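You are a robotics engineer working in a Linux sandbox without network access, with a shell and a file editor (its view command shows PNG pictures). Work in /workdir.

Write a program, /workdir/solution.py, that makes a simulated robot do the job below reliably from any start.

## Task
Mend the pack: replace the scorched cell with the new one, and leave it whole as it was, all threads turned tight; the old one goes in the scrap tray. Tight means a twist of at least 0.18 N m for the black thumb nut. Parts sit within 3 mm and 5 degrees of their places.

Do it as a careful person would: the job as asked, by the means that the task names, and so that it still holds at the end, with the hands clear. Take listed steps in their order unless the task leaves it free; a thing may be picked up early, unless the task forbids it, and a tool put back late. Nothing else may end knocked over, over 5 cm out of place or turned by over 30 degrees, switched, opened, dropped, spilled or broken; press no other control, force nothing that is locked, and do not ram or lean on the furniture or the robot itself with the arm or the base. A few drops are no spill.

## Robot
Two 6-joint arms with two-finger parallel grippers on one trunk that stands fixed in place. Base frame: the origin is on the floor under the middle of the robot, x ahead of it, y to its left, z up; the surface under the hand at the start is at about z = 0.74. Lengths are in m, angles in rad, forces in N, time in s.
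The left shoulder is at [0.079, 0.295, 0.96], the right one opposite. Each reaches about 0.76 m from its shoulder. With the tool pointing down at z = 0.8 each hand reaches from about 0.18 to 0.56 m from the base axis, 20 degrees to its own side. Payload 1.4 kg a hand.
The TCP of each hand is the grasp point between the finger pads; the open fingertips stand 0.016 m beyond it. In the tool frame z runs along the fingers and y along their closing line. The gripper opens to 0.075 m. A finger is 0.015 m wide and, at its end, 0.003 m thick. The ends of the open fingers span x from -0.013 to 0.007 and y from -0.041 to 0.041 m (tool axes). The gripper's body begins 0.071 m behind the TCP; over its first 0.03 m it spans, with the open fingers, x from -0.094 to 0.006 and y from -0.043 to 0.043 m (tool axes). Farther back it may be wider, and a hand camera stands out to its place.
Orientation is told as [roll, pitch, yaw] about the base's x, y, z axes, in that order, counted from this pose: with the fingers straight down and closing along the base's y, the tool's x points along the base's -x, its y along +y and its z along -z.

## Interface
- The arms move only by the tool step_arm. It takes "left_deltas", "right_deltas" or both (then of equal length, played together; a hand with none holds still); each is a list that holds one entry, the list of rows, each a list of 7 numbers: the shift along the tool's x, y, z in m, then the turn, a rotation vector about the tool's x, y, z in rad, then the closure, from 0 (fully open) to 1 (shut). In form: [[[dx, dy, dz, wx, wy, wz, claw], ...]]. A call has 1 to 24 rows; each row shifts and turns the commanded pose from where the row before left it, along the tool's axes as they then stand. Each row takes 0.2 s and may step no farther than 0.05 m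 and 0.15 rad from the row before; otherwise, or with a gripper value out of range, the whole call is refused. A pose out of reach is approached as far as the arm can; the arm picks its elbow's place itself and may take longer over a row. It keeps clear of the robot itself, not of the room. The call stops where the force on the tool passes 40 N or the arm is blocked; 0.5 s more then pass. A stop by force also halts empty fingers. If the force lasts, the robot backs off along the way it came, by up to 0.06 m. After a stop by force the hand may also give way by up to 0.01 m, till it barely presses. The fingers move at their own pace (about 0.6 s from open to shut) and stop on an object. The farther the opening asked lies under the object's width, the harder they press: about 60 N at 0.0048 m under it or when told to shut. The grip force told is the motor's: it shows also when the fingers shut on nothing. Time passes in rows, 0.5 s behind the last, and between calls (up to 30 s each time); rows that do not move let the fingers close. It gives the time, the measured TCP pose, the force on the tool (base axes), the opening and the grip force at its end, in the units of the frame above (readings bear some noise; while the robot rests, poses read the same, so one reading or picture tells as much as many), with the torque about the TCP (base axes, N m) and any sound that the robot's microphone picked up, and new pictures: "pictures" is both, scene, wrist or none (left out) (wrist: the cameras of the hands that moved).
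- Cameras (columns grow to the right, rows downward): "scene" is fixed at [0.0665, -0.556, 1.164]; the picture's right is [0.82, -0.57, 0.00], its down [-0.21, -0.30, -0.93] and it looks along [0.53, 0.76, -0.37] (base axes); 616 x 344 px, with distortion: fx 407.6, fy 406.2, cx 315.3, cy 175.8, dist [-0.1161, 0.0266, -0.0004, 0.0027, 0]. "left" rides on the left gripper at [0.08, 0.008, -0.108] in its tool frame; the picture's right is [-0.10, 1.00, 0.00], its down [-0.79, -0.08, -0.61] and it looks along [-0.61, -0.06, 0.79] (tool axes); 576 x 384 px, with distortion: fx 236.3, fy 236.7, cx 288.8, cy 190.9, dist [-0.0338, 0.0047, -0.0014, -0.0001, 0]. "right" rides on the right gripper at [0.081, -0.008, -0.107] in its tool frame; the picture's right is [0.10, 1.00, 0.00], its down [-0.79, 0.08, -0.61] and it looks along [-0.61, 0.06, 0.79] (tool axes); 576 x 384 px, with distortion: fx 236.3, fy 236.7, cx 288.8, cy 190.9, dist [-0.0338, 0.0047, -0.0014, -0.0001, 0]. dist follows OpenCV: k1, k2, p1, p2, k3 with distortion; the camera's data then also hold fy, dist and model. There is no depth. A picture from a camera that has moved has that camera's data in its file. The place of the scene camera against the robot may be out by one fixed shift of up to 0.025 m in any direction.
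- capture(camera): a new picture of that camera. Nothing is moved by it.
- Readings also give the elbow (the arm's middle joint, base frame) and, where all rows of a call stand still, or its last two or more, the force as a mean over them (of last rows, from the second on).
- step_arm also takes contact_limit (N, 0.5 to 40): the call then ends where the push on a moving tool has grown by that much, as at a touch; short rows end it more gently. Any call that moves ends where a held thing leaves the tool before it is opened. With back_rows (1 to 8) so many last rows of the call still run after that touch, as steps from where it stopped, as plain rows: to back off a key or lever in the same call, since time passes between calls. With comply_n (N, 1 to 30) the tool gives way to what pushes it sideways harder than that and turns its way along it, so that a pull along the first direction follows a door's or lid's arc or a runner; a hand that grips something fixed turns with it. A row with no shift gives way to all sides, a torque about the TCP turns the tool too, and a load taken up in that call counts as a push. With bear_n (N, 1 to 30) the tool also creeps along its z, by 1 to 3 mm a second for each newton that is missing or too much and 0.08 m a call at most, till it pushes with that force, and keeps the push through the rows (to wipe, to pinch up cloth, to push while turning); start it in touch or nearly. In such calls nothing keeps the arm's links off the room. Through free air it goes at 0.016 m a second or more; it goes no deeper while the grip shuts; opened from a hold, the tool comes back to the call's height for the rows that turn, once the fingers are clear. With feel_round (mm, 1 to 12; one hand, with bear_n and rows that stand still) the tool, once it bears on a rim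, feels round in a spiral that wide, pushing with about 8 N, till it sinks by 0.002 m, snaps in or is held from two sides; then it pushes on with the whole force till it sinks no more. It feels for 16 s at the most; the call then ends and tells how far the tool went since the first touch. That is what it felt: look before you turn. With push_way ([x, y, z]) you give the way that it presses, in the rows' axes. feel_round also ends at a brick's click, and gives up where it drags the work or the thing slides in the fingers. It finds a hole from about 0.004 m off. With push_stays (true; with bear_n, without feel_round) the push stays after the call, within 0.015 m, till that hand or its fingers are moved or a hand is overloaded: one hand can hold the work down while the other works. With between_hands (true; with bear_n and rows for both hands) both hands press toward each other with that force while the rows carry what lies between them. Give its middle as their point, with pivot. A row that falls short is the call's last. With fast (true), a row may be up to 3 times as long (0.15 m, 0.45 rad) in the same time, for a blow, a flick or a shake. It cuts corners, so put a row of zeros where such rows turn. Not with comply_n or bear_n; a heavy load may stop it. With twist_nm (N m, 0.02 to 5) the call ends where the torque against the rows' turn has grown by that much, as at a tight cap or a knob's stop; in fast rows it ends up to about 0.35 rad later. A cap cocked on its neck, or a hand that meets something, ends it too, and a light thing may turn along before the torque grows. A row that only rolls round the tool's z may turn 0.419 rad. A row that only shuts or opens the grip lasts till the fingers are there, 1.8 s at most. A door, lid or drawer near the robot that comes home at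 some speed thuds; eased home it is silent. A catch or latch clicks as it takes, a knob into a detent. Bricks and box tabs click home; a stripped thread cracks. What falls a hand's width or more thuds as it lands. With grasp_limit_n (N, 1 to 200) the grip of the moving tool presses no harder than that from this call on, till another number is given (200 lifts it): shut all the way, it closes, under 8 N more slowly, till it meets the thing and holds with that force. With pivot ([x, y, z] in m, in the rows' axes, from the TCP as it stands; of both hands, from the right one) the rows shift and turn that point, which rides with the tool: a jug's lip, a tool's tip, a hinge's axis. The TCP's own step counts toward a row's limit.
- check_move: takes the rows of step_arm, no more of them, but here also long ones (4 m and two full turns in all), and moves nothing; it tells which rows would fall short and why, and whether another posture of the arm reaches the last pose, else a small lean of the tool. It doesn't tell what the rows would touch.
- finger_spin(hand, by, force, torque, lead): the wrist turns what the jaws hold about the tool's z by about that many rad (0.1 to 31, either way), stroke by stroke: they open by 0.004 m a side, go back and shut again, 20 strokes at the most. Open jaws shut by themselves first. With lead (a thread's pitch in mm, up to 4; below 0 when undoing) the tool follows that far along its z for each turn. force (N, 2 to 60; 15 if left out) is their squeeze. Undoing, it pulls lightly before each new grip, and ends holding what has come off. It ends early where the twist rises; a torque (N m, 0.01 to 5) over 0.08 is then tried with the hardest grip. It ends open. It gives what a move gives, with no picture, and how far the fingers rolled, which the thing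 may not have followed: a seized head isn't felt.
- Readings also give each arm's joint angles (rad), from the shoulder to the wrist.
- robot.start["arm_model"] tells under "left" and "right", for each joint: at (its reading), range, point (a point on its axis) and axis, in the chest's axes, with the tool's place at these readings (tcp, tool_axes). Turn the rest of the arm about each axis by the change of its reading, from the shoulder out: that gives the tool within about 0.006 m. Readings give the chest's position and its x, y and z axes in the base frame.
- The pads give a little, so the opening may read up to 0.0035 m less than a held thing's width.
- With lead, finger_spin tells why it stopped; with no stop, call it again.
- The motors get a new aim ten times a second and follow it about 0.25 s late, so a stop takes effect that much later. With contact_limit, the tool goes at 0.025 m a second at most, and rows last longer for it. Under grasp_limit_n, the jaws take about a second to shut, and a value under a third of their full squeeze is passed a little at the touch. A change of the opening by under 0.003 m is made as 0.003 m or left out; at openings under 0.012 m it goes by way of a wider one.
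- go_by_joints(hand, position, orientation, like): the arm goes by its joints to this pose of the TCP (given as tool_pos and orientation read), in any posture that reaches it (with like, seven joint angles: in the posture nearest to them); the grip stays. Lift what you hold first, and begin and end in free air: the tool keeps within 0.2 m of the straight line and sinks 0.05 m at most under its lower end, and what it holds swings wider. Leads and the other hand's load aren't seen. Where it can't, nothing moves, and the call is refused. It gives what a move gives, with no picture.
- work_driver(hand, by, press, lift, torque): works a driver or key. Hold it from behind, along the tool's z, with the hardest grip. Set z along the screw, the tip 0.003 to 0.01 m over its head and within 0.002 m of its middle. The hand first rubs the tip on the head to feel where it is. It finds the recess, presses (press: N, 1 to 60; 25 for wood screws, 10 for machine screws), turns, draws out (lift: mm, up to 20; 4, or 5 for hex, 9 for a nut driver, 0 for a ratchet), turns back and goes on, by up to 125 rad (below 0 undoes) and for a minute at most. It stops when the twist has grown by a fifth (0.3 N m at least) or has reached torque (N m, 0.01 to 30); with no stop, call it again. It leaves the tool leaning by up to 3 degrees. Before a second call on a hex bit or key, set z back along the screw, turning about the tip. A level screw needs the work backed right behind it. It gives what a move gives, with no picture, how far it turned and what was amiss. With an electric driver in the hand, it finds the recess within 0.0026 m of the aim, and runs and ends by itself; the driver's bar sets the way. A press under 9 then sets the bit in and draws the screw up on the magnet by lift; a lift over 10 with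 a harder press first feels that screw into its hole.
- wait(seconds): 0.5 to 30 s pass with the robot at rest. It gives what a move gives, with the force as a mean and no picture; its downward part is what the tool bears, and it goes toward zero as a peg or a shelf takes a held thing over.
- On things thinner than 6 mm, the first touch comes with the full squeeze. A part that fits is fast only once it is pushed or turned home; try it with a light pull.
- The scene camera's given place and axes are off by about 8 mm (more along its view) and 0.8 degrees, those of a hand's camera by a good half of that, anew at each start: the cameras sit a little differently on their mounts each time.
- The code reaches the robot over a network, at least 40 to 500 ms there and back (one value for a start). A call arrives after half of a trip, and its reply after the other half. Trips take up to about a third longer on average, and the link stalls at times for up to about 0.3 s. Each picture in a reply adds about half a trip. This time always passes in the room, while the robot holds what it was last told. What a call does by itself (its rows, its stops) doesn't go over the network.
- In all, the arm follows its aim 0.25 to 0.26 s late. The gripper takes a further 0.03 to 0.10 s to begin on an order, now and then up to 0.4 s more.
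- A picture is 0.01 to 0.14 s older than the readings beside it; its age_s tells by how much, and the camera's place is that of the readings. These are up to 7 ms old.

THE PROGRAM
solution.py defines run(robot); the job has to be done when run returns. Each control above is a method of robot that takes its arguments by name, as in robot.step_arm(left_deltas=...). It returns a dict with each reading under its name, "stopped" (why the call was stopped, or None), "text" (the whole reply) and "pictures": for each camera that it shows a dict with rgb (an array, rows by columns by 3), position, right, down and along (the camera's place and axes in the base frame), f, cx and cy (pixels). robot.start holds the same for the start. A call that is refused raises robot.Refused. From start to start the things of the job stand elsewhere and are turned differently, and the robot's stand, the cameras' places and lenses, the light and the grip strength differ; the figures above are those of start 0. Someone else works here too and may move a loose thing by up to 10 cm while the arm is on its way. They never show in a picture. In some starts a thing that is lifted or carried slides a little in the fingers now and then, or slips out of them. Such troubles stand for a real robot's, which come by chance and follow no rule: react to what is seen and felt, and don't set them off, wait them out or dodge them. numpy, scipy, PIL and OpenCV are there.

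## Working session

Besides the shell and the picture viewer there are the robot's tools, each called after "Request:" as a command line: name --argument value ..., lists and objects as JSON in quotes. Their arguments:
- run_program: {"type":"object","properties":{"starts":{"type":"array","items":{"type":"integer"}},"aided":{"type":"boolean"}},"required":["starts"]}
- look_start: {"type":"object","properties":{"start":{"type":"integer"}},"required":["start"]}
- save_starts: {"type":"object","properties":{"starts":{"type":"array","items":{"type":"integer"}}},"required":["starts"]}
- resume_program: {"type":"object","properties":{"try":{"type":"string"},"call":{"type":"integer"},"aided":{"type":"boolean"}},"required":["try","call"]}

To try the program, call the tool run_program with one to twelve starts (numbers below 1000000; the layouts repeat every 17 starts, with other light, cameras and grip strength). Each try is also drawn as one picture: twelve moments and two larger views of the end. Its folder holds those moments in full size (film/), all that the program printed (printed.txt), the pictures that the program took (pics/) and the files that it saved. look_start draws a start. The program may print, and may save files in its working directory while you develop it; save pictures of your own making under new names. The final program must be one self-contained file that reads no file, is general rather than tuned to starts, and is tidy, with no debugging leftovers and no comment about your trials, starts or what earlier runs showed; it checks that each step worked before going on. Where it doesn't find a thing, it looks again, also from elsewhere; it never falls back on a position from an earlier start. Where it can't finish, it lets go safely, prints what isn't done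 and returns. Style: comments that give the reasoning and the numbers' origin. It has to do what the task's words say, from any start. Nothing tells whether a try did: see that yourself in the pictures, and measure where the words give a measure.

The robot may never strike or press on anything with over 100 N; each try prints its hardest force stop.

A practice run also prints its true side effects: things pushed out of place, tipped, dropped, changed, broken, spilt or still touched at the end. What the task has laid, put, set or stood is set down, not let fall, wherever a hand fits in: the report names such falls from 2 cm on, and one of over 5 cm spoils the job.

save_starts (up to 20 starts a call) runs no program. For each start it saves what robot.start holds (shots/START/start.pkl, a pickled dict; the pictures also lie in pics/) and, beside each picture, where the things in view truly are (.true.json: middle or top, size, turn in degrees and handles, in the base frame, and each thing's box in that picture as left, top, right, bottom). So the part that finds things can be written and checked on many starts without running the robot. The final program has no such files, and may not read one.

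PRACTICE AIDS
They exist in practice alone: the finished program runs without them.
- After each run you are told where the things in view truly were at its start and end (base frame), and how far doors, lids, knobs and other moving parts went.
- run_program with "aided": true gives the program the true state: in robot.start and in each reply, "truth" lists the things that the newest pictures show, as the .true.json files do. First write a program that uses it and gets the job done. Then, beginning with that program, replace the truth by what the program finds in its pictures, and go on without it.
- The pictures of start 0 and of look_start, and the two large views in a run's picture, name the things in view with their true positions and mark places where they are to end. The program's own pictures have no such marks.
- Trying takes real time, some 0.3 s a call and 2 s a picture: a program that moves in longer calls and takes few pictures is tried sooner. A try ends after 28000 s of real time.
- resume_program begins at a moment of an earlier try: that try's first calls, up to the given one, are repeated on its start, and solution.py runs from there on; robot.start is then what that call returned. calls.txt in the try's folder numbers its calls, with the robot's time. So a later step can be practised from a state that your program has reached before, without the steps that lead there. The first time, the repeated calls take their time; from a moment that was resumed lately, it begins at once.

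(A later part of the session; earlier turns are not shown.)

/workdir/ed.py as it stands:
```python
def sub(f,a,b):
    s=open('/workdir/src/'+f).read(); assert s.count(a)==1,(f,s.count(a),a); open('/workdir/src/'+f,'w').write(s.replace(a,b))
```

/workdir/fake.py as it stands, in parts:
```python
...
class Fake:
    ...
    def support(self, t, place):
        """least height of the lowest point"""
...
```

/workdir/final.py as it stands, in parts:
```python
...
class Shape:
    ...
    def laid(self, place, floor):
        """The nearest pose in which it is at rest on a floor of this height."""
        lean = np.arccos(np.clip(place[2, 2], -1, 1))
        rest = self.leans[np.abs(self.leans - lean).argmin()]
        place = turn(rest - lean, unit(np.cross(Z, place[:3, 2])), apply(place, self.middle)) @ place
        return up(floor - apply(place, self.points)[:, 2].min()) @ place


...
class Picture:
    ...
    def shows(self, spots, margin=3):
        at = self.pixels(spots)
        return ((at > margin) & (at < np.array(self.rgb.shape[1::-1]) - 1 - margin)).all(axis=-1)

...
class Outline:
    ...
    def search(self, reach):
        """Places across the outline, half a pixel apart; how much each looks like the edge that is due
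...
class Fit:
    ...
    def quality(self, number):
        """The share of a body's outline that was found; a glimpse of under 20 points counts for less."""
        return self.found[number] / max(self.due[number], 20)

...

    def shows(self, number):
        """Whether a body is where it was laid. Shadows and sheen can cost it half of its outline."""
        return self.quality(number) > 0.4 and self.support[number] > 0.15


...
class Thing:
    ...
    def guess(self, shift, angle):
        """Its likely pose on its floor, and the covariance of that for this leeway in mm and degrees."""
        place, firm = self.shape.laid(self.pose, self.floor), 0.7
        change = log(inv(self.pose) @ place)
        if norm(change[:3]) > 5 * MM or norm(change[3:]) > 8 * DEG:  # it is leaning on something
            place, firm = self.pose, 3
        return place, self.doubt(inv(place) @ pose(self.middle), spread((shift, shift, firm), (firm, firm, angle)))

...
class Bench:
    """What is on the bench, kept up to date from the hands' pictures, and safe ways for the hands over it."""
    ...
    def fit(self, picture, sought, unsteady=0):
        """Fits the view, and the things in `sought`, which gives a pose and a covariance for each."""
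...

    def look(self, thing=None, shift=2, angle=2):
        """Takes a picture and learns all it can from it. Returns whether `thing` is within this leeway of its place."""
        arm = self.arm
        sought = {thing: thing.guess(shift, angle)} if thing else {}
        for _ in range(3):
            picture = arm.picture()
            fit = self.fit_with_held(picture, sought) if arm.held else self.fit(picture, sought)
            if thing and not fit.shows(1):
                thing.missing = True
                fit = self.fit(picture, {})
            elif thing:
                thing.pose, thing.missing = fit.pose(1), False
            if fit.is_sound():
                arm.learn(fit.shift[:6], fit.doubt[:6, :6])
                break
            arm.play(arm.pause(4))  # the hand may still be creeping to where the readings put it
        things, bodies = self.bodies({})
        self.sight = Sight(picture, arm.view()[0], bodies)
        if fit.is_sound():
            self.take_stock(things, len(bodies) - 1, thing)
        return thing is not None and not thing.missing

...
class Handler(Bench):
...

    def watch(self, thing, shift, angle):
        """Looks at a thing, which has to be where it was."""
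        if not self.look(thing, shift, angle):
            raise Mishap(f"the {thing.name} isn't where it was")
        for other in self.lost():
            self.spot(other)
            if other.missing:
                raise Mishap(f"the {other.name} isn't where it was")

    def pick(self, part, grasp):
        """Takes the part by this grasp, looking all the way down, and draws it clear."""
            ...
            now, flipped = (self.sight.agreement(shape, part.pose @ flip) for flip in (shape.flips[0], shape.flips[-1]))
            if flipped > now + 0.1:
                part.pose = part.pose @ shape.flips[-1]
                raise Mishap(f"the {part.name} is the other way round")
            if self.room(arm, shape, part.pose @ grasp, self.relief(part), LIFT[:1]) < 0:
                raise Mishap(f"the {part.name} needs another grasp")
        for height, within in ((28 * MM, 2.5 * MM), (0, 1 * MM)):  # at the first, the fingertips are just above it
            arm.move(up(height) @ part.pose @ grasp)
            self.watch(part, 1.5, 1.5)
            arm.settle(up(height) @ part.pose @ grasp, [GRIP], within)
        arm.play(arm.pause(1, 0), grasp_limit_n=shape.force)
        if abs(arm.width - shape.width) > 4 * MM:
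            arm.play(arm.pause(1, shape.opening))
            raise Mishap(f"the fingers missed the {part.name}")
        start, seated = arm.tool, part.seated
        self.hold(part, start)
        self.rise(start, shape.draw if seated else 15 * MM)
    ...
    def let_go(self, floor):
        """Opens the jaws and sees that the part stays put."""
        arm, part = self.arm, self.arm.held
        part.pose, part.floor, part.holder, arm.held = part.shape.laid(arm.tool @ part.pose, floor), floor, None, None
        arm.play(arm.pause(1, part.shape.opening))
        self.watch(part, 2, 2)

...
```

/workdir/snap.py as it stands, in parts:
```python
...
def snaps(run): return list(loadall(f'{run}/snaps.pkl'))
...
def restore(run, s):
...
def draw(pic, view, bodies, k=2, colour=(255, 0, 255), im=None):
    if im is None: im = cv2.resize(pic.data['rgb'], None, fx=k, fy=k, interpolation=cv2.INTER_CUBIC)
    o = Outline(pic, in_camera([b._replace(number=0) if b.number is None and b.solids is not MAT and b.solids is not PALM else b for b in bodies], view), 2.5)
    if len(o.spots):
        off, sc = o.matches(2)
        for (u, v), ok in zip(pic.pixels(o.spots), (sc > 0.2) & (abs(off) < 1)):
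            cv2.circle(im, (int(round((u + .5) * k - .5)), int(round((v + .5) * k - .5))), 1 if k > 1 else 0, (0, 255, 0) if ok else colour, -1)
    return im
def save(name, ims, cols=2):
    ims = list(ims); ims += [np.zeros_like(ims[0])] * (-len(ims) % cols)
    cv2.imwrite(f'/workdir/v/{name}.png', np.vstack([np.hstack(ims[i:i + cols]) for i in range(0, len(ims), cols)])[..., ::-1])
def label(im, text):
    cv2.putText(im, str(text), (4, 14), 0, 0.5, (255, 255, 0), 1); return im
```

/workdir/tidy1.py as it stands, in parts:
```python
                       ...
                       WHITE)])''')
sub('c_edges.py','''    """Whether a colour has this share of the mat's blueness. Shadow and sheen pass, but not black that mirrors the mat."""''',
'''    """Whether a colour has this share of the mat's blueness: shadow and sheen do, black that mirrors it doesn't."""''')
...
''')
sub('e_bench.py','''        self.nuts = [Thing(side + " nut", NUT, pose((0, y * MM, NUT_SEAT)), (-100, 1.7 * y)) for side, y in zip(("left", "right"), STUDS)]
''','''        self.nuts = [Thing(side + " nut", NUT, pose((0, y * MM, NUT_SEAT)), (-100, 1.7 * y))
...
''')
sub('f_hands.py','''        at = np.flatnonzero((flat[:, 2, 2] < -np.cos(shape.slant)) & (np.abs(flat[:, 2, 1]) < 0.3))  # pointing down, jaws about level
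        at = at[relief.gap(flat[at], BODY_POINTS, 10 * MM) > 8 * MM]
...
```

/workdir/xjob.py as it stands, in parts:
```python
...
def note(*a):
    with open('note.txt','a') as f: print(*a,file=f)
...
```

Request:
run_program --starts '[217,221,222,223,224,227,229,243,254,262]'

```text
start 217: the program ran to its end; ended at 2666 s after 1121 calls; force stops 0; side effects: none; picture: runs/036_start217/film.png
truly, at the start (base frame, m): green cell middle [0.54, 0.16, 0.784], turned -90.0 degrees; green cell middle [0.54, 0.13, 0.784], turned -90.0 degrees; green cell middle [0.54, 0.1, 0.784], turned -90.0 degrees; new cell middle [0.481, 0.3, 0.772], turned -110.0 degrees; green cell middle [0.54, 0.04, 0.784], turned -90.0 degrees; pack cover middle [0.54, 0.1, 0.824], turned -90.0 degrees; black thumb nut middle [0.54, 0.187, 0.844], turned -90.0 degrees; black thumb nut middle [0.54, 0.013, 0.844], turned -90.0 degrees; scorched cell middle [0.54, 0.07, 0.784], turned -90.0 degrees; scrap top [0.54, -0.17, 0.744], turned -90.0 degrees; five-cell pack base middle [0.54, 0.1, 0.797], turned -90.0 degrees; scrap tray middle [0.54, -0.17, 0.757], turned -90.0 degrees
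truly, at the end (base frame, m): green cell middle [0.541, 0.161, 0.784], turned -90.0 degrees; green cell middle [0.54, 0.13, 0.784], turned -90.0 degrees; green cell middle [0.54, 0.1, 0.784], turned -90.0 degrees; new cell middle [0.54, 0.07, 0.784], turned -177.0 degrees; green cell middle [0.54, 0.04, 0.784], turned -90.0 degrees; pack cover middle [0.54, 0.101, 0.824], turned -90.0 degrees; black thumb nut middle [0.54, 0.187, 0.844], turned -60.0 degrees; black thumb nut middle [0.54, 0.013, 0.844], turned -111.0 degrees; scorched cell middle [0.539, -0.169, 0.776], turned -14.0 degrees; scrap top [0.54, -0.17, 0.744], turned -90.0 degrees
While trying to take off the contact strip: the contact strip isn't where it was.
The pack is mended.

start 221: the program ran to its end; ended at 1802 s after 896 calls; force stops 0; side effects: none; picture: runs/036_start221/film.png
truly, at the start (base frame, m): green cell middle [0.54, 0.16, 0.784], turned -90.0 degrees; green cell middle [0.54, 0.13, 0.784], turned -90.0 degrees; green cell middle [0.54, 0.1, 0.784], turned -90.0 degrees; new cell middle [0.616, 0.311, 0.772], turned -177.0 degrees; green cell middle [0.54, 0.04, 0.784], turned -90.0 degrees; pack cover middle [0.54, 0.1, 0.824], turned -90.0 degrees; black thumb nut middle [0.54, 0.187, 0.844], turned -90.0 degrees; black thumb nut middle [0.54, 0.013, 0.844], turned -90.0 degrees; scorched cell middle [0.54, 0.07, 0.784], turned -90.0 degrees; scrap top [0.54, -0.17, 0.744], turned -90.0 degrees; scrap tray middle [0.54, -0.17, 0.757], turned -90.0 degrees; five-cell pack base middle [0.54, 0.1, 0.797], turned -90.0 degrees
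truly, at the end (base frame, m): green cell middle [0.54, 0.161, 0.784], turned -90.0 degrees; green cell middle [0.54, 0.131, 0.784], turned -90.0 degrees; green cell middle [0.54, 0.101, 0.784], turned -90.0 degrees; new cell middle [0.54, 0.071, 0.784], turned 103.0 degrees; green cell middle [0.539, 0.041, 0.784], turned -90.0 degrees; pack cover middle [0.54, 0.101, 0.824], turned -90.0 degrees; black thumb nut middle [0.54, 0.187, 0.844], turned -128.0 degrees; black thumb nut middle [0.54, 0.013, 0.844], turned -95.0 degrees; scorched cell middle [0.523, -0.173, 0.776], turned -104.0 degrees; scrap top [0.54, -0.17, 0.744], turned -90.0 degrees
While trying to put the scorched cell in the tray: the scorched cell isn't where it was.
The pack is mended.

start 222: the program ran to its end; ended at 1647 s after 827 calls; force stops 0; side effects: none; picture: runs/036_start222/film.png
truly, at the start (base frame, m): green cell middle [0.49, 0.16, 0.784], turned -90.0 degrees; green cell middle [0.49, 0.13, 0.784], turned -90.0 degrees; new cell middle [0.45, 0.266, 0.772], turned 69.0 degrees; green cell middle [0.49, 0.04, 0.784], turned -90.0 degrees; pack cover middle [0.49, 0.1, 0.824], turned -90.0 degrees; black thumb nut middle [0.49, 0.187, 0.844], turned -90.0 degrees; black thumb nut middle [0.49, 0.013, 0.844], turned -90.0 degrees; scorched cell middle [0.49, 0.07, 0.784], turned -90.0 degrees; scrap top [0.49, -0.17, 0.744], turned -90.0 degrees; five-cell pack base middle [0.49, 0.1, 0.797], turned -90.0 degrees; scrap tray middle [0.49, -0.17, 0.757], turned -90.0 degrees
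truly, at the end (base frame, m): green cell middle [0.49, 0.16, 0.784], turned -90.0 degrees; green cell middle [0.49, 0.13, 0.784], turned -90.0 degrees; green cell middle [0.49, 0.1, 0.784], turned -90.0 degrees; new cell middle [0.49, 0.07, 0.784], turned -18.0 degrees; green cell middle [0.49, 0.04, 0.784], turned -90.0 degrees; pack cover middle [0.49, 0.101, 0.824], turned -90.0 degrees; black thumb nut middle [0.49, 0.187, 0.844], turned -105.0 degrees; black thumb nut middle [0.49, 0.013, 0.844], turned -118.0 degrees; scorched cell middle [0.491, -0.169, 0.776], turned -167.0 degrees; scrap top [0.49, -0.17, 0.744], turned -90.0 degrees
The pack is mended.

start 223: the program ran to its end; ended at 1907 s after 936 calls; force stops 0; side effects: none; picture: runs/036_start223/film.png
truly, at the start (base frame, m): green cell middle [0.54, 0.13, 0.784], turned -90.0 degrees; green cell middle [0.54, 0.1, 0.784], turned -90.0 degrees; new cell middle [0.629, 0.187, 0.772], turned -91.0 degrees; green cell middle [0.54, 0.04, 0.784], turned -90.0 degrees; pack cover middle [0.54, 0.1, 0.824], turned -90.0 degrees; black thumb nut middle [0.54, 0.187, 0.844], turned -90.0 degrees; black thumb nut middle [0.54, 0.013, 0.844], turned -90.0 degrees; scorched cell middle [0.54, 0.07, 0.784], turned -90.0 degrees; scrap top [0.54, -0.17, 0.744], turned -90.0 degrees; scrap tray middle [0.54, -0.17, 0.757], turned -90.0 degrees; five-cell pack base middle [0.54, 0.1, 0.797], turned -90.0 degrees
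truly, at the end (base frame, m): green cell middle [0.54, 0.16, 0.784], turned -90.0 degrees; green cell middle [0.54, 0.13, 0.784], turned -90.0 degrees; green cell middle [0.54, 0.1, 0.784], turned -90.0 degrees; new cell middle [0.54, 0.07, 0.784], turned -141.0 degrees; green cell middle [0.54, 0.04, 0.784], turned -90.0 degrees; pack cover middle [0.54, 0.1, 0.824], turned -90.0 degrees; black thumb nut middle [0.54, 0.187, 0.844], turned -99.0 degrees; black thumb nut middle [0.54, 0.013, 0.844], turned -95.0 degrees; scorched cell middle [0.521, -0.169, 0.776], turned 30.0 degrees; scrap top [0.54, -0.17, 0.744], turned -90.0 degrees
The pack is mended.

start 224: the program ran to its end; ended at 2260 s after 985 calls; force stops 0; side effects: none; picture: runs/036_start224/film.png
truly, at the start (base frame, m): green cell middle [0.54, 0.16, 0.784], turned -90.0 degrees; green cell middle [0.54, 0.13, 0.784], turned -90.0 degrees; green cell middle [0.54, 0.1, 0.784], turned -90.0 degrees; new cell middle [0.599, 0.287, 0.772], turned 34.0 degrees; green cell middle [0.54, 0.04, 0.784], turned -90.0 degrees; pack cover middle [0.54, 0.1, 0.824], turned -90.0 degrees; black thumb nut middle [0.54, 0.187, 0.844], turned -90.0 degrees; black thumb nut middle [0.54, 0.013, 0.844], turned -90.0 degrees; scorched cell middle [0.54, 0.07, 0.784], turned -90.0 degrees; scrap top [0.54, -0.17, 0.744], turned -90.0 degrees; five-cell pack base middle [0.54, 0.1, 0.797], turned -90.0 degrees; scrap tray middle [0.54, -0.17, 0.757], turned -90.0 degrees
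truly, at the end (base frame, m): green cell middle [0.54, 0.161, 0.784], turned -90.0 degrees; green cell middle [0.54, 0.13, 0.784], turned -90.0 degrees; green cell middle [0.54, 0.1, 0.784], turned -90.0 degrees; new cell middle [0.54, 0.07, 0.784], turned -42.0 degrees; green cell middle [0.539, 0.04, 0.784], turned -90.0 degrees; pack cover middle [0.54, 0.1, 0.824], turned -90.0 degrees; black thumb nut middle [0.54, 0.187, 0.844], turned -115.0 degrees; black thumb nut middle [0.54, 0.013, 0.844], turned -101.0 degrees; scorched cell middle [0.519, -0.169, 0.776], turned 0.0 degrees; scrap top [0.54, -0.17, 0.744], turned -90.0 degrees
While trying to put in the cover: the cover isn't where it was.
The pack is mended.

start 227: the program ran to its end; ended at 1561 s after 785 calls; force stops 0; side effects: none; picture: runs/036_start227/film.png
truly, at the start (base frame, m): green cell middle [0.49, 0.16, 0.784], turned -90.0 degrees; green cell middle [0.49, 0.13, 0.784], turned -90.0 degrees; green cell middle [0.49, 0.1, 0.784], turned -90.0 degrees; new cell middle [0.468, 0.273, 0.772], turned 99.0 degrees; green cell middle [0.49, 0.04, 0.784], turned -90.0 degrees; pack cover middle [0.49, 0.1, 0.824], turned -90.0 degrees; black thumb nut middle [0.49, 0.187, 0.844], turned -90.0 degrees; black thumb nut middle [0.49, 0.013, 0.844], turned -90.0 degrees; scorched cell middle [0.49, 0.07, 0.784], turned -90.0 degrees; scrap top [0.49, -0.17, 0.744], turned -90.0 degrees; scrap tray middle [0.49, -0.17, 0.757], turned -90.0 degrees; five-cell pack base middle [0.49, 0.1, 0.797], turned -90.0 degrees
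truly, at the end (base frame, m): green cell middle [0.49, 0.16, 0.784], turned -90.0 degrees; green cell middle [0.49, 0.13, 0.784], turned -90.0 degrees; green cell middle [0.49, 0.1, 0.784], turned -90.0 degrees; new cell middle [0.491, 0.069, 0.784], turned 3.0 degrees; green cell middle [0.49, 0.039, 0.784], turned -90.0 degrees; pack cover middle [0.491, 0.101, 0.824], turned -90.0 degrees; black thumb nut middle [0.49, 0.187, 0.844], turned -108.0 degrees; black thumb nut middle [0.49, 0.013, 0.844], turned -88.0 degrees; scorched cell middle [0.489, -0.169, 0.776], turned -165.0 degrees; scrap top [0.49, -0.17, 0.744], turned -90.0 degrees
The pack is mended.

start 229: the program ran to its end; ended at 2012 s after 954 calls; force stops 0; side effects: none; picture: runs/036_start229/film.png
truly, at the start (base frame, m): green cell middle [0.54, 0.16, 0.784], turned -90.0 degrees; green cell middle [0.54, 0.13, 0.784], turned -90.0 degrees; green cell middle [0.54, 0.1, 0.784], turned -90.0 degrees; new cell middle [0.446, 0.413, 0.772], turned 25.0 degrees; green cell middle [0.54, 0.04, 0.784], turned -90.0 degrees; pack cover middle [0.54, 0.1, 0.824], turned -90.0 degrees; black thumb nut middle [0.54, 0.187, 0.844], turned -90.0 degrees; black thumb nut middle [0.54, 0.013, 0.844], turned -90.0 degrees; scorched cell middle [0.54, 0.07, 0.784], turned -90.0 degrees; scrap top [0.54, -0.17, 0.744], turned -90.0 degrees; scrap tray middle [0.54, -0.17, 0.757], turned -90.0 degrees; five-cell pack base middle [0.54, 0.1, 0.797], turned -90.0 degrees
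truly, at the end (base frame, m): green cell middle [0.54, 0.16, 0.784], turned -90.0 degrees; green cell middle [0.54, 0.13, 0.784], turned -90.0 degrees; green cell middle [0.54, 0.1, 0.784], turned -90.0 degrees; new cell middle [0.54, 0.07, 0.784], turned -52.0 degrees; green cell middle [0.54, 0.04, 0.784], turned -90.0 degrees; pack cover middle [0.54, 0.1, 0.824], turned -90.0 degrees; black thumb nut middle [0.54, 0.187, 0.844], turned -112.0 degrees; black thumb nut middle [0.54, 0.013, 0.844], turned -55.0 degrees; scorched cell middle [0.54, -0.168, 0.776], turned 46.0 degrees; scrap top [0.54, -0.17, 0.744], turned -90.0 degrees
While trying to take off the right nut: the right nut has shifted in the fingers.
The pack is mended.

start 243: the program ran to its end; ended at 1880 s after 919 calls; force stops 0; side effects: none; picture: runs/036_start243/film.png
truly, at the start (base frame, m): green cell middle [0.54, 0.26, 0.784], turned -90.0 degrees; green cell middle [0.54, 0.23, 0.784], turned -90.0 degrees; green cell middle [0.54, 0.2, 0.784], turned -90.0 degrees; new cell middle [0.635, 0.29, 0.753], turned -89.0 degrees; green cell middle [0.54, 0.14, 0.784], turned -90.0 degrees; pack cover middle [0.54, 0.2, 0.824], turned -90.0 degrees; black thumb nut middle [0.54, 0.287, 0.844], turned -90.0 degrees; black thumb nut middle [0.54, 0.113, 0.844], turned -90.0 degrees; scorched cell middle [0.54, 0.17, 0.784], turned -90.0 degrees; scrap top [0.54, -0.07, 0.744], turned -90.0 degrees; scrap tray middle [0.54, -0.07, 0.757], turned -90.0 degrees; five-cell pack base middle [0.54, 0.2, 0.797], turned -90.0 degrees
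truly, at the end (base frame, m): green cell middle [0.54, 0.26, 0.784], turned -90.0 degrees; green cell middle [0.54, 0.23, 0.784], turned -90.0 degrees; green cell middle [0.54, 0.2, 0.784], turned -90.0 degrees; new cell middle [0.54, 0.17, 0.784], turned 169.0 degrees; green cell middle [0.54, 0.14, 0.784], turned -90.0 degrees; pack cover middle [0.54, 0.201, 0.824], turned -90.0 degrees; black thumb nut middle [0.54, 0.287, 0.844], turned -118.0 degrees; black thumb nut middle [0.54, 0.113, 0.844], turned -106.0 degrees; scorched cell middle [0.522, -0.03, 0.776], turned -29.0 degrees; scrap top [0.54, -0.07, 0.744], turned -90.0 degrees
While trying to take off the contact strip: the fingers missed the contact strip.
While trying to take off the contact strip: the contact strip isn't where it was.
While trying to put in the new cell: the new cell has shifted in the fingers.
While trying to put in the contact strip: the contact strip isn't where it was.
While trying to put in the contact strip: the contact strip isn't where it was.
The pack is mended.

start 254: the program ran to its end; ended at 1541 s after 787 calls; force stops 0; side effects: none; picture: runs/036_start254/film.png
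truly, at the start (base frame, m): green cell middle [0.49, 0.31, 0.784], turned -90.0 degrees; green cell middle [0.49, 0.28, 0.784], turned -90.0 degrees; green cell middle [0.49, 0.25, 0.784], turned -90.0 degrees; new cell middle [0.421, 0.403, 0.753], turned 41.0 degrees; green cell middle [0.49, 0.19, 0.784], turned -90.0 degrees; pack cover middle [0.49, 0.25, 0.824], turned -90.0 degrees; black thumb nut middle [0.49, 0.337, 0.844], turned -90.0 degrees; black thumb nut middle [0.49, 0.163, 0.844], turned -90.0 degrees; scorched cell middle [0.49, 0.22, 0.784], turned -90.0 degrees; scrap top [0.49, -0.02, 0.744], turned -90.0 degrees; five-cell pack base middle [0.49, 0.25, 0.797], turned -90.0 degrees; scrap tray middle [0.49, -0.02, 0.757], turned -90.0 degrees
truly, at the end (base frame, m): green cell middle [0.49, 0.31, 0.784], turned -90.0 degrees; green cell middle [0.49, 0.28, 0.784], turned -90.0 degrees; green cell middle [0.49, 0.25, 0.784], turned -90.0 degrees; new cell middle [0.49, 0.22, 0.784], turned -124.0 degrees; green cell middle [0.49, 0.19, 0.784], turned -90.0 degrees; pack cover middle [0.491, 0.25, 0.824], turned -90.0 degrees; black thumb nut middle [0.49, 0.337, 0.844], turned -115.0 degrees; black thumb nut middle [0.49, 0.163, 0.844], turned -116.0 degrees; scorched cell middle [0.491, -0.018, 0.776], turned -14.0 degrees; five-cell pack base middle [0.49, 0.25, 0.797], turned -90.0 degrees
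The pack is mended.

start 262: the program ran to its end; ended at 1671 s after 828 calls; force stops 0; side effects: none; picture: runs/036_start262/film.png
truly, at the start (base frame, m): green cell middle [0.41, 0.141, 0.784], turned -45.0 degrees; green cell middle [0.431, 0.12, 0.784], turned -45.0 degrees; green cell middle [0.453, 0.099, 0.784], turned -45.0 degrees; new cell middle [0.368, 0.016, 0.772], turned -15.0 degrees; green cell middle [0.495, 0.056, 0.784], turned -45.0 degrees; pack cover middle [0.453, 0.099, 0.824], turned -45.0 degrees; black thumb nut middle [0.391, 0.16, 0.844], turned -45.0 degrees; black thumb nut middle [0.514, 0.037, 0.844], turned -45.0 degrees; scorched cell middle [0.474, 0.078, 0.784], turned -45.0 degrees; scrap top [0.643, -0.092, 0.744], turned -45.0 degrees; five-cell pack base middle [0.453, 0.099, 0.797], turned -45.0 degrees; leaflet middle [0.564, 0.259, 0.873], turned -47.0 degrees; scrap tray middle [0.643, -0.092, 0.757], turned -45.0 degrees
truly, at the end (base frame, m): green cell middle [0.41, 0.142, 0.784], turned -45.0 degrees; green cell middle [0.432, 0.12, 0.784], turned -45.0 degrees; green cell middle [0.453, 0.099, 0.784], turned -45.0 degrees; new cell middle [0.474, 0.078, 0.784], turned -98.0 degrees; green cell middle [0.495, 0.056, 0.784], turned -45.0 degrees; pack cover middle [0.453, 0.1, 0.824], turned -45.0 degrees; black thumb nut middle [0.391, 0.161, 0.844], turned 0.0 degrees; black thumb nut middle [0.514, 0.037, 0.844], turned -55.0 degrees; scorched cell middle [0.646, -0.09, 0.776], turned 14.0 degrees; scrap top [0.643, -0.092, 0.744], turned -45.0 degrees
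The pack is mended.
```

```bash
cd /workdir && for r in 217 221 224 229 243; do echo == $r; grep -n -B7 "!! " runs/036_start$r/note.txt | grep -v "!! \(fetch\|put_back\|scrap\|set_down: Mishap the scorched\)" | grep "look#\|!!\| fit " | sed 's/  */ /g; s/\[ /[/g' | cut -c1-175 | head -24; done
```

```text
== 217
504-1063.9 c392 fit 185/312 185/240 91/98 view [-1.3 -0.1 0.7] [0. -0.1 -0.2]
505-1063.9 c392 fit 184/310 90/98 view [-1.3 -0.1 0.7] [0. -0.1 -0.2]
506-1063.9 c392 look#56 left <-97.6 -10.4 11.8 yaw -90 tilt 40 roll -0> contact strip False [-99.1 -11.9 0.0 | -0.0 0.0 -0.0]
507:1063.9 c392 !! let_go: Mishap the contact strip isn't where it was
508:1063.9 c392 !! set_down: Mishap the contact strip isn't where it was
== 221
569- 903.4 c401 fit 0/0 49/56 0/0 view [0. 0.1 0.1] [-0. 0. -0.]
570- 903.4 c401 fit 0/0 0/0 view [0. 0. 0.] [0. 0. 0.]
571- 903.4 c401 look#69 left <-17.1 -274.2 54.0 yaw -45 tilt 50 roll -0> scorched cell False [-17.2 -273.9 4.0 | -0.0 -0.0 -15.2]
572: 903.4 c401 !! let_go: Mishap the scorched cell isn't where it was
== 224
816-1229.2 c564 fit 33/47 213/224 0/0 view [-0.1 -0.2 0.2] [0. -0. -0.]
817-1229.2 c564 fit 1/435 68/237 view [0.6 0.4 -0.4] [0. 0. 0.2]
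819-1232.5 c566 fit 32/46 213/223 0/0 view [-0. -0.2 0.2] [0. -0. -0.]
820-1232.5 c566 fit 2/427 69/237 view [0.6 0.4 -0.3] [0. 0. 0.2]
822-1234.8 c567 look#98 left <1.8 -0.0 83.7 yaw -90 tilt 30 roll 0> cover False [-0.2 -0.1 71.0 | 0.0 0.0 -0.1]
823:1234.8 c567 !! let_go: Mishap the cover isn't where it was
== 229
372- 753.7 c294 fit 240/282 39/42 244/247 110/128 view [-0.1 -0.2 -1. ] [0. 0.2 -0.1]
373- 753.7 c294 look#38 left <-103.2 -159.9 84.3 yaw -1 tilt 34 roll 0> HELD [-101.9 -159.6 74.3 | 0.2 0.5 -29.9] slid [-0.1 0.0 0.0 | -0.0 0.0 0.0]
375- 756.6 c296 fit 213/258 38/42 209/215 3/4 view [0.3 -1.1 -0.6] [0.2 0. 0.1]
376- 756.6 c296 look#39 left <-102.3 -160.1 43.7 yaw -1 tilt 35 roll 0> HELD [-100.9 -160.0 33.8 | -0.1 -0.2 -30.0] slid [-0.0 0.0 0.1 | -0.0 -0.2 0.0]
377: 756.6 c296 !! set_down: Mishap the right nut has shifted in the fingers
== 243
415- 758.2 c306 fit 207/230 167/198 204/232 view [-0.2 0.3 1.1] [-0. -0.1 -0.1]
416- 758.2 c306 look#50 left <1.1 0.3 92.7 yaw -90 tilt 35 roll 0> contact strip True [0.9 -0.3 77.2 | 0.1 -0.0 0.1]
421: 763.5 c310 !! pick: Mishap the fingers missed the contact strip
468- 806.2 c339 fit 199/308 169/272 145/156 view [0.5 0.1 0.7] [-0.1 -0.1 0.1]
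469- 806.2 c339 fit 196/307 146/157 view [0.5 0. 0.7] [-0.1 -0.1 0.1]
470- 806.2 c339 look#57 left <-109.7 -9.8 12.8 yaw -90 tilt 35 roll -0> contact strip False [-109.3 -10.9 0.0 | -0.0 0.0 0.1]
471: 806.2 c339 !! let_go: Mishap the contact strip isn't where it was
472: 806.2 c339 !! set_down: Mishap the contact strip isn't where it was
666- 993.5 c448 fit 352/403 71/81 127/127 view [-0.2 0.1 0.8] [-0.1 -0. -0. ]
667- 993.5 c448 look#85 left <-45.1 -31.2 129.4 yaw -75 tilt 25 roll -0> HELD [-45.0 -31.2 81.2 | 0.3 -0.0 15.3] slid [0.3 -0.2 0.6 | 0.1 -0.3 -0.0]
669- 996.3 c450 fit 246/319 59/72 149/175 view [0.2 -0.1 -0.8] [0. 0.1 0. ]
670- 996.3 c450 look#86 left <0.2 -30.9 137.3 yaw -75 tilt 25 roll -0> HELD [0.7 -31.4 89.1 | -0.2 -0.1 14.9] slid [0.6 -0.4 0.7 | -0.1 -0.4 -0.0]
671: 996.3 c450 !! insert: Mishap the new cell has shifted in the fingers
750-1046.8 c496 fit 341/533 169/222 163/183 view [0.2 0.1 0.7] [-0. -0. 0.]
751-1046.8 c496 look#93 left <-107.9 -11.2 44.2 yaw -90 tilt 35 roll 0> contact strip True [-109.4 -10.3 0.2 | 0.1 -0.1 -0.1]
754-1050.1 c499 fit 210/314 190/274 115/127 view [0.4 -0.5 0.2] [-0. 0. 0.1]
755-1050.1 c499 fit 208/313 115/126 view [0.5 -0.5 0.2] [-0. 0. 0.1]
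756-1050.1 c499 look#94 left <-109.7 -9.4 13.7 yaw -90 tilt 35 roll -0> contact strip False [-109.4 -10.3 0.2 | 0.1 -0.1 -0.1]
757:1050.1 c499 !! pick: Mishap the contact strip isn't where it was
777-1062.4 c507 fit 342/524 164/225 179/195 view [0.1 0.1 0.4] [0. -0.1 0. ]
778-1062.4 c507 look#97 left <-109.8 -10.6 43.1 yaw -90 tilt 35 roll 0> contact strip True [-109.4 -10.7 0.4 | 0.1 -0.2 -0.0]
780-1064.8 c509 fit 226/319 175/260 142/152 view [0.3 -0.2 0.5] [-0. -0. 0.1]
781-1064.8 c509 fit 220/318 145/155 view [0.4 -0.2 0.6] [-0. -0. 0.1]
782-1064.8 c509 look#98 left <-108.7 -10.8 15.3 yaw -90 tilt 35 roll 0> contact strip False [-109.4 -10.7 0.4 | 0.1 -0.2 -0.0]
```

```bash
cd /workdir && export OMP_NUM_THREADS=1 OPENBLAS_NUM_THREADS=1 && cat > t38.py <<'E'
from snap import *
ims=[]
fits=[]; f0=Bench.fit
def keep(self,*a,**k):
    fits.append(f0(self,*a,**k)); return fits[-1]
Bench.fit=keep
for run,n in (('036_start217',56),('036_start221',69),('036_start224',96),('036_start243',57),('036_start243',94),('029_start213',47)):
    run='runs/'+run; s=snaps(run)[n-1]; del fits[:]
    job,pic=restore(run,s); a=s['args']; t=job.things[a['thing']]
    f=job.fit(pic,{t:t.guess(a['shift'],a['angle'])})
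    print(run,n,t.name,f.found,f.due,np.round(f.support*100))
    ims.append(label(draw(pic,f.view,f.bodies,1),run[-3:]+' '+str(n)))
save('a',[cv2.resize(i[:260,130:450],None,fx=1.5,fy=1.5) for i in ims],3)
E
python3 t38.py
```

```text
runs/036_start217 56 contact strip [185. 185.  91.] [312 240  98] [ 0. 12. 87.]
runs/036_start221 69 scorched cell [ 0. 49.  0.] [ 0 56  0] [  0.  12. 100.]
runs/036_start224 96 cover [ 31. 213.   0.] [ 47 224   0] [  0.   2. 100.]
runs/036_start243 57 contact strip [199. 169. 145.] [308 272 156] [ 0. 10. 77.]
runs/036_start243 94 contact strip [210. 190. 115.] [314 274 127] [ 0. 10. 78.]
runs/029_start213 47 cover [106. 221. 208.] [157 225 217] [ 0.  3. 77.]
```

View /workdir/v/a.png

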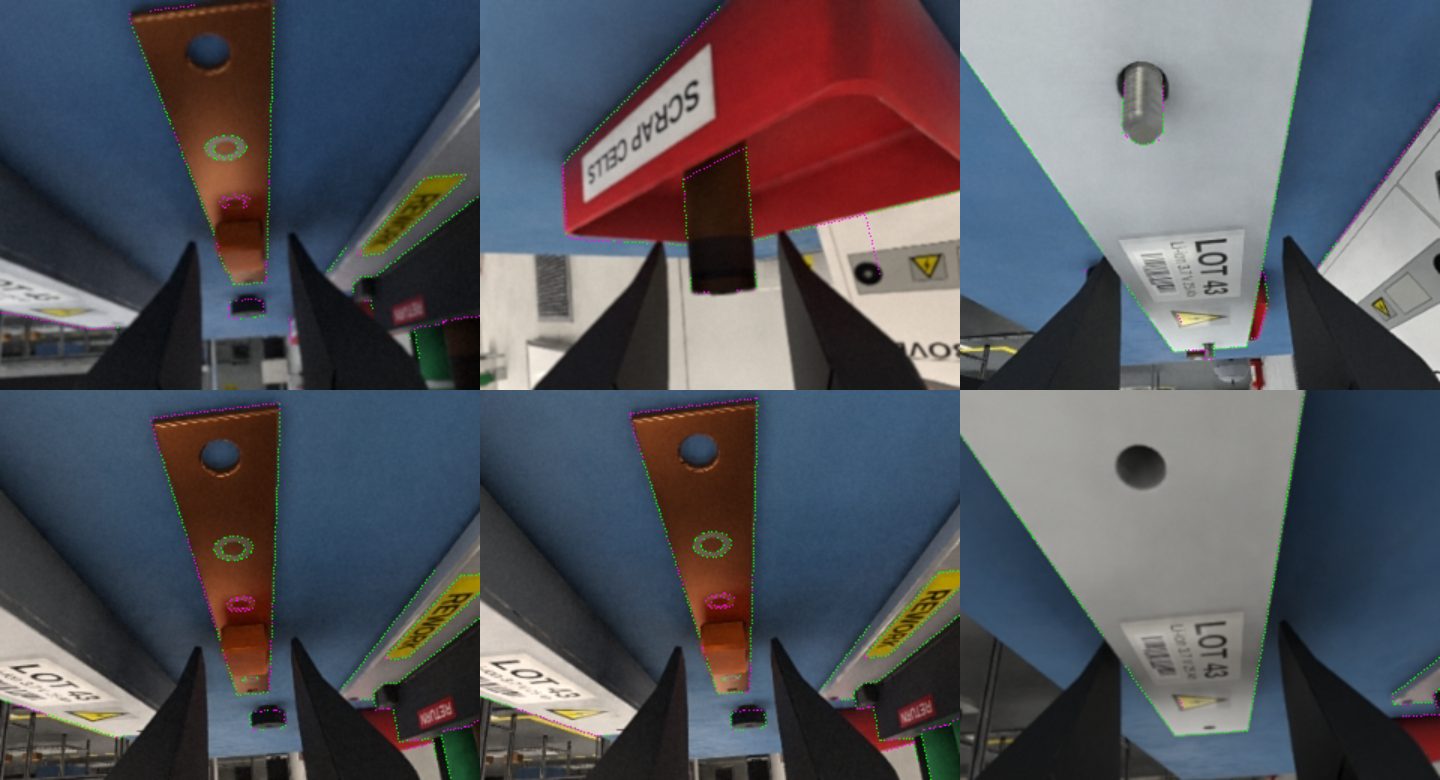

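```bash
cd /workdir && cat > t39.py <<'E'
import glob,re
for f in sorted(glob.glob('runs/0[23][6-9]*/note.txt')):
    if int(f[5:8])<28: continue
    L=open(f).read().split('\n'); out=[]
    for i,l in enumerate(L):
        if 'pick(contact strip' in l:
            z=None
            for j in range(i+1,min(i+60,len(L))):
                m=re.search(r'contact strip True \[\S+ \S+ (\S+)',L[j])
                if m: z=float(m.group(1))
                if '!!' in L[j]: break
                m=re.search(r' \. \w \d+ <\S+ \S+ (\S+) yaw \S+ tilt (\S+) roll \S+> lag .* w (\S+) F',L[j])
                if m and float(m.group(3))<30:
                    out.append(f"dz {float(m.group(1))-z:.1f} t{m.group(2)} w{m.group(3)}"); break
    print(f[5:17],' | '.join(out))
E
python3 t39.py
```

```text
028_start204 dz 14.5 t30 w17.4 | dz 12.7 t35 w17.4
028_start205 dz 12.8 t25 w17.7 | dz 13.5 t25 w17.5
028_start208 dz 15.6 t36 w17.5 | dz 14.1 t25 w17.5
028_start209 dz 14.6 t35 w17.4 | dz 13.5 t40 w17.4
028_start210 dz 14.2 t25 w17.6 | dz 12.6 t24 w17.6
028_start211 
028_start215 dz 14.2 t25 w17.4 | dz 13.1 t25 w17.4
028_start220 dz 12.5 t25 w17.7 | dz 12.8 t20 w17.7
029_start206 dz 13.4 t30 w17.3 | dz 14.9 t30 w17.3
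029_start207 dz 12.9 t30 w17.6 | dz 14.2 t30 w17.4
029_start212 dz 12.1 t25 w21.5 | dz 12.3 t25 w17.7 | dz 13.9 t25 w17.4
029_start213 dz 12.6 t30 w17.7 | dz 13.5 t30 w17.3
029_start214 dz 13.3 t34 w17.2 | dz 13.0 t35 w17.2 | dz 13.4 t35 w17.2
029_start216 dz 13.2 t25 w17.7 | dz 13.6 t25 w17.5
029_start217 dz 13.8 t40 w17.5 | dz 12.2 t25 w17.5 | dz 13.1 t25 w17.5 | dz 12.6 t40 w17.5
029_start218 dz 12.4 t25 w17.5 | dz 14.3 t25 w17.5
029_start219 dz 14.6 t35 w17.4 | dz 13.3 t35 w17.4
029_start226 dz 13.9 t35 w17.3 | dz 13.3 t35 w17.3
029_start228 dz 14.0 t20 w17.7 | dz 12.5 t25 w17.7
029_start245 
036_start217 dz 13.3 t40 w17.5 | dz 13.1 t40 w17.5
036_start221 dz 11.9 t35 w17.5 | dz 11.9 t35 w17.6
036_start222 dz 12.2 t25 w17.7 | dz 13.5 t11 w17.7
036_start223 dz 11.9 t30 w17.5 | dz 13.5 t30 w17.5
036_start224 dz 12.9 t30 w17.5 | dz 13.4 t30 w17.5
036_start227 dz 12.6 t25 w17.6 | dz 13.8 t25 w17.4
036_start229 dz 12.7 t30 w17.4 | dz 12.6 t30 w17.4
036_start243 dz 11.8 t35 w21.2 | dz 12.8 t35 w17.2 | dz 13.4 t35 w17.2
036_start254 dz 14.4 t25 w17.4 | dz 13.9 t25 w17.5
036_start262 dz 13.5 t25 w17.6 | dz 13.3 t25 w17.6
```

```bash
cd /workdir && export OMP_NUM_THREADS=1 OPENBLAS_NUM_THREADS=1 && python3 - <<'E'
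from ed import sub
sub('c_edges.py','''    def shows(self, number):
        """Whether a body is where it was laid. Shadows and sheen can cost it half of its outline."""
        return self.quality(number) > 0.4 and self.support[number] > 0.15
''','''    def shows(self, number, in_jaws=False):
        """Whether a body is where it was laid. Shadows and sheen can cost it half of its outline.

        Between the open jaws little shows of its ends, but there it hasn't been moved lengthwise either.
        """
        return self.quality(number) > 0.4 and (in_jaws or self.support[number] > 0.15)
''')
sub('e_bench.py','def look(self, thing=None, shift=2, angle=2):','def look(self, thing=None, shift=2, angle=2, in_jaws=False):')
sub('e_bench.py','if thing and not fit.shows(1):','if thing and not fit.shows(1, in_jaws):')
sub('f_hands.py','''    def watch(self, thing, shift, angle):
        """Looks at a thing, which has to be where it was."""
        if not self.look(thing, shift, angle):''','''    def watch(self, thing, shift, angle, in_jaws=False):
        """Looks at a thing, which has to be where it was."""
        if not self.look(thing, shift, angle, in_jaws):''')
sub('f_hands.py','self.watch(part, 1.5, 1.5)','self.watch(part, 1.5, 1.5, in_jaws=height == 0)')
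sub('f_hands.py','self.watch(part, 2, 2)','self.watch(part, 2, 2, in_jaws=True)')
E
sh mk.sh && awk 'length>120' final.py; sed -n '/def look/,/def spot/p' src/e_bench.py; grep -n -i "start [0-9]\|trial\|earlier\|debug\|TODO\|open(" final.py; python3 -m pyflakes final.py 2>&1 | head; time (timeout 560 python3 fake.py 5 "seed=3, slip=0.002, mover=0.03" 2>&1 | tail -12 | cut -c1-200)
```

```text
    def look(self, thing=None, shift=2, angle=2, in_jaws=False):
        """Takes a picture and learns all it can from it. Returns whether `thing` is within this leeway of its place."""
        arm = self.arm
        sought = {thing: thing.guess(shift, angle)} if thing else {}
        for _ in range(3):
            picture = arm.picture()
            fit = self.fit_with_held(picture, sought) if arm.held else self.fit(picture, sought)
            if thing and not fit.shows(1, in_jaws):
                thing.missing = True
                fit = self.fit(picture, {})
            elif thing:
                thing.pose, thing.missing = fit.pose(1), False
            if fit.is_sound():
                arm.learn(fit.shift[:6], fit.doubt[:6, :6])
                break
            arm.play(arm.pause(4))  # the hand may still be creeping to where the readings put it
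        things, bodies = self.bodies({})
        self.sight = Sight(picture, arm.view()[0], bodies)
        if fit.is_sound():
            self.take_stock(things, len(bodies) - 1, thing)
        return thing is not None and not thing.missing

    def take_stock(self, things, mat_index, checked):
        """Notes where the last sight shows bare mat, and misses the loose things in whose places it does."""
        sight = self.sight
        for index, thing in enumerate(things):
            own = (sight.owner == index) & (sight.depth > 0)
            loose = not (thing.seated or thing.holder or thing is checked)
            if loose and own.sum() >= 15 and sight.mat[own].mean() > 0.65:
                thing.missing = True
        near_mat = (sight.owner == mat_index) & (sight.depth > 0) & (sight.depth < 0.5)
        in_sight = cv2.erode(near_mat.astype(np.uint8), np.ones((5, 5)))
        at, seen = sight.find(Relief.FLOOR)
        self.bare = np.where(seen & (in_sight[at] > 0), sight.mat[at], self.bare)

    def spot(self, thing, sight=None, beat=SIGHTED):
python3.13: No module named pyflakes
While trying to take off the left nut: the place for the left nut isn't free.
The pack is mended.
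start 5 clock 1467 real 254 pictures 144 ['new cell moved']
[('old', '[-20.0 -230.0 4.0 | 0.0 0.0 45.0]', 0), ('contact strip', '[0.0 0.0 77.0 | 0.0 0.0 0.0]', 0), ('cover', '[0.0 0.0 71.0 | 0.0 0.0 0.0]', 0), ('left nut', '[0.0 87.0 96.0 | 0.0 0.0 0.0]', np.f
real	4m17.006s
user	4m8.719s
sys	0m7.941s
```

```bash
cd /workdir; ls; cat mk.sh; wc -l src/*.py final.py solution.py
```

```text
ba.py
cams.pkl
dev.py
e1.py
e2.py
ed.py
fake.py
final.py
fk
kin0.py
l0.pkl
l1.pkl
leaflets.pkl
lg.sh
lst.py
m.py
mk.sh
mont.py
o0
o1
o2
offs.py
only_survey.py
packs.pkl
pics
reg.py
reg0.txt
runs
see.py
shots
snap.py
solution.py
src
src_027
src_029
src_old
st22.pkl
start0
t1.py
t10.py
t11.py
t12.py
t13.py
t14.py
t15.py
t16.py
t17.py
t18.py
t19.py
t2.py
t20.py
t21.py
t22.py
t23.py
t24.py
t25.py
t26.py
t27.py
t28.py
t29.py
t3.py
t30.py
t31.py
t32.py
t33.py
t34.py
t35.py
t36.py
t37.py
t38.py
t39.py
t4.py
t5.py
t6.py
t7.py
t8.py
t9.py
tidy1.py
tp.py
trace.py
tru.py
v
vlib.py
xjob.py
xlib.py
cat src/[a-g]_*.py > final.py
if [ "$1" = final ]; then cp final.py solution.py; else cat final.py trace.py > solution.py; fi
python3 -c "import solution"
   102 src/a_head.py
   200 src/b_model.py
   378 src/c_edges.py
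   251 src/d_arm.py
   357 src/e_bench.py
   313 src/f_hands.py
   280 src/g_job.py
  1881 final.py
  2029 solution.py
  5791 total
```

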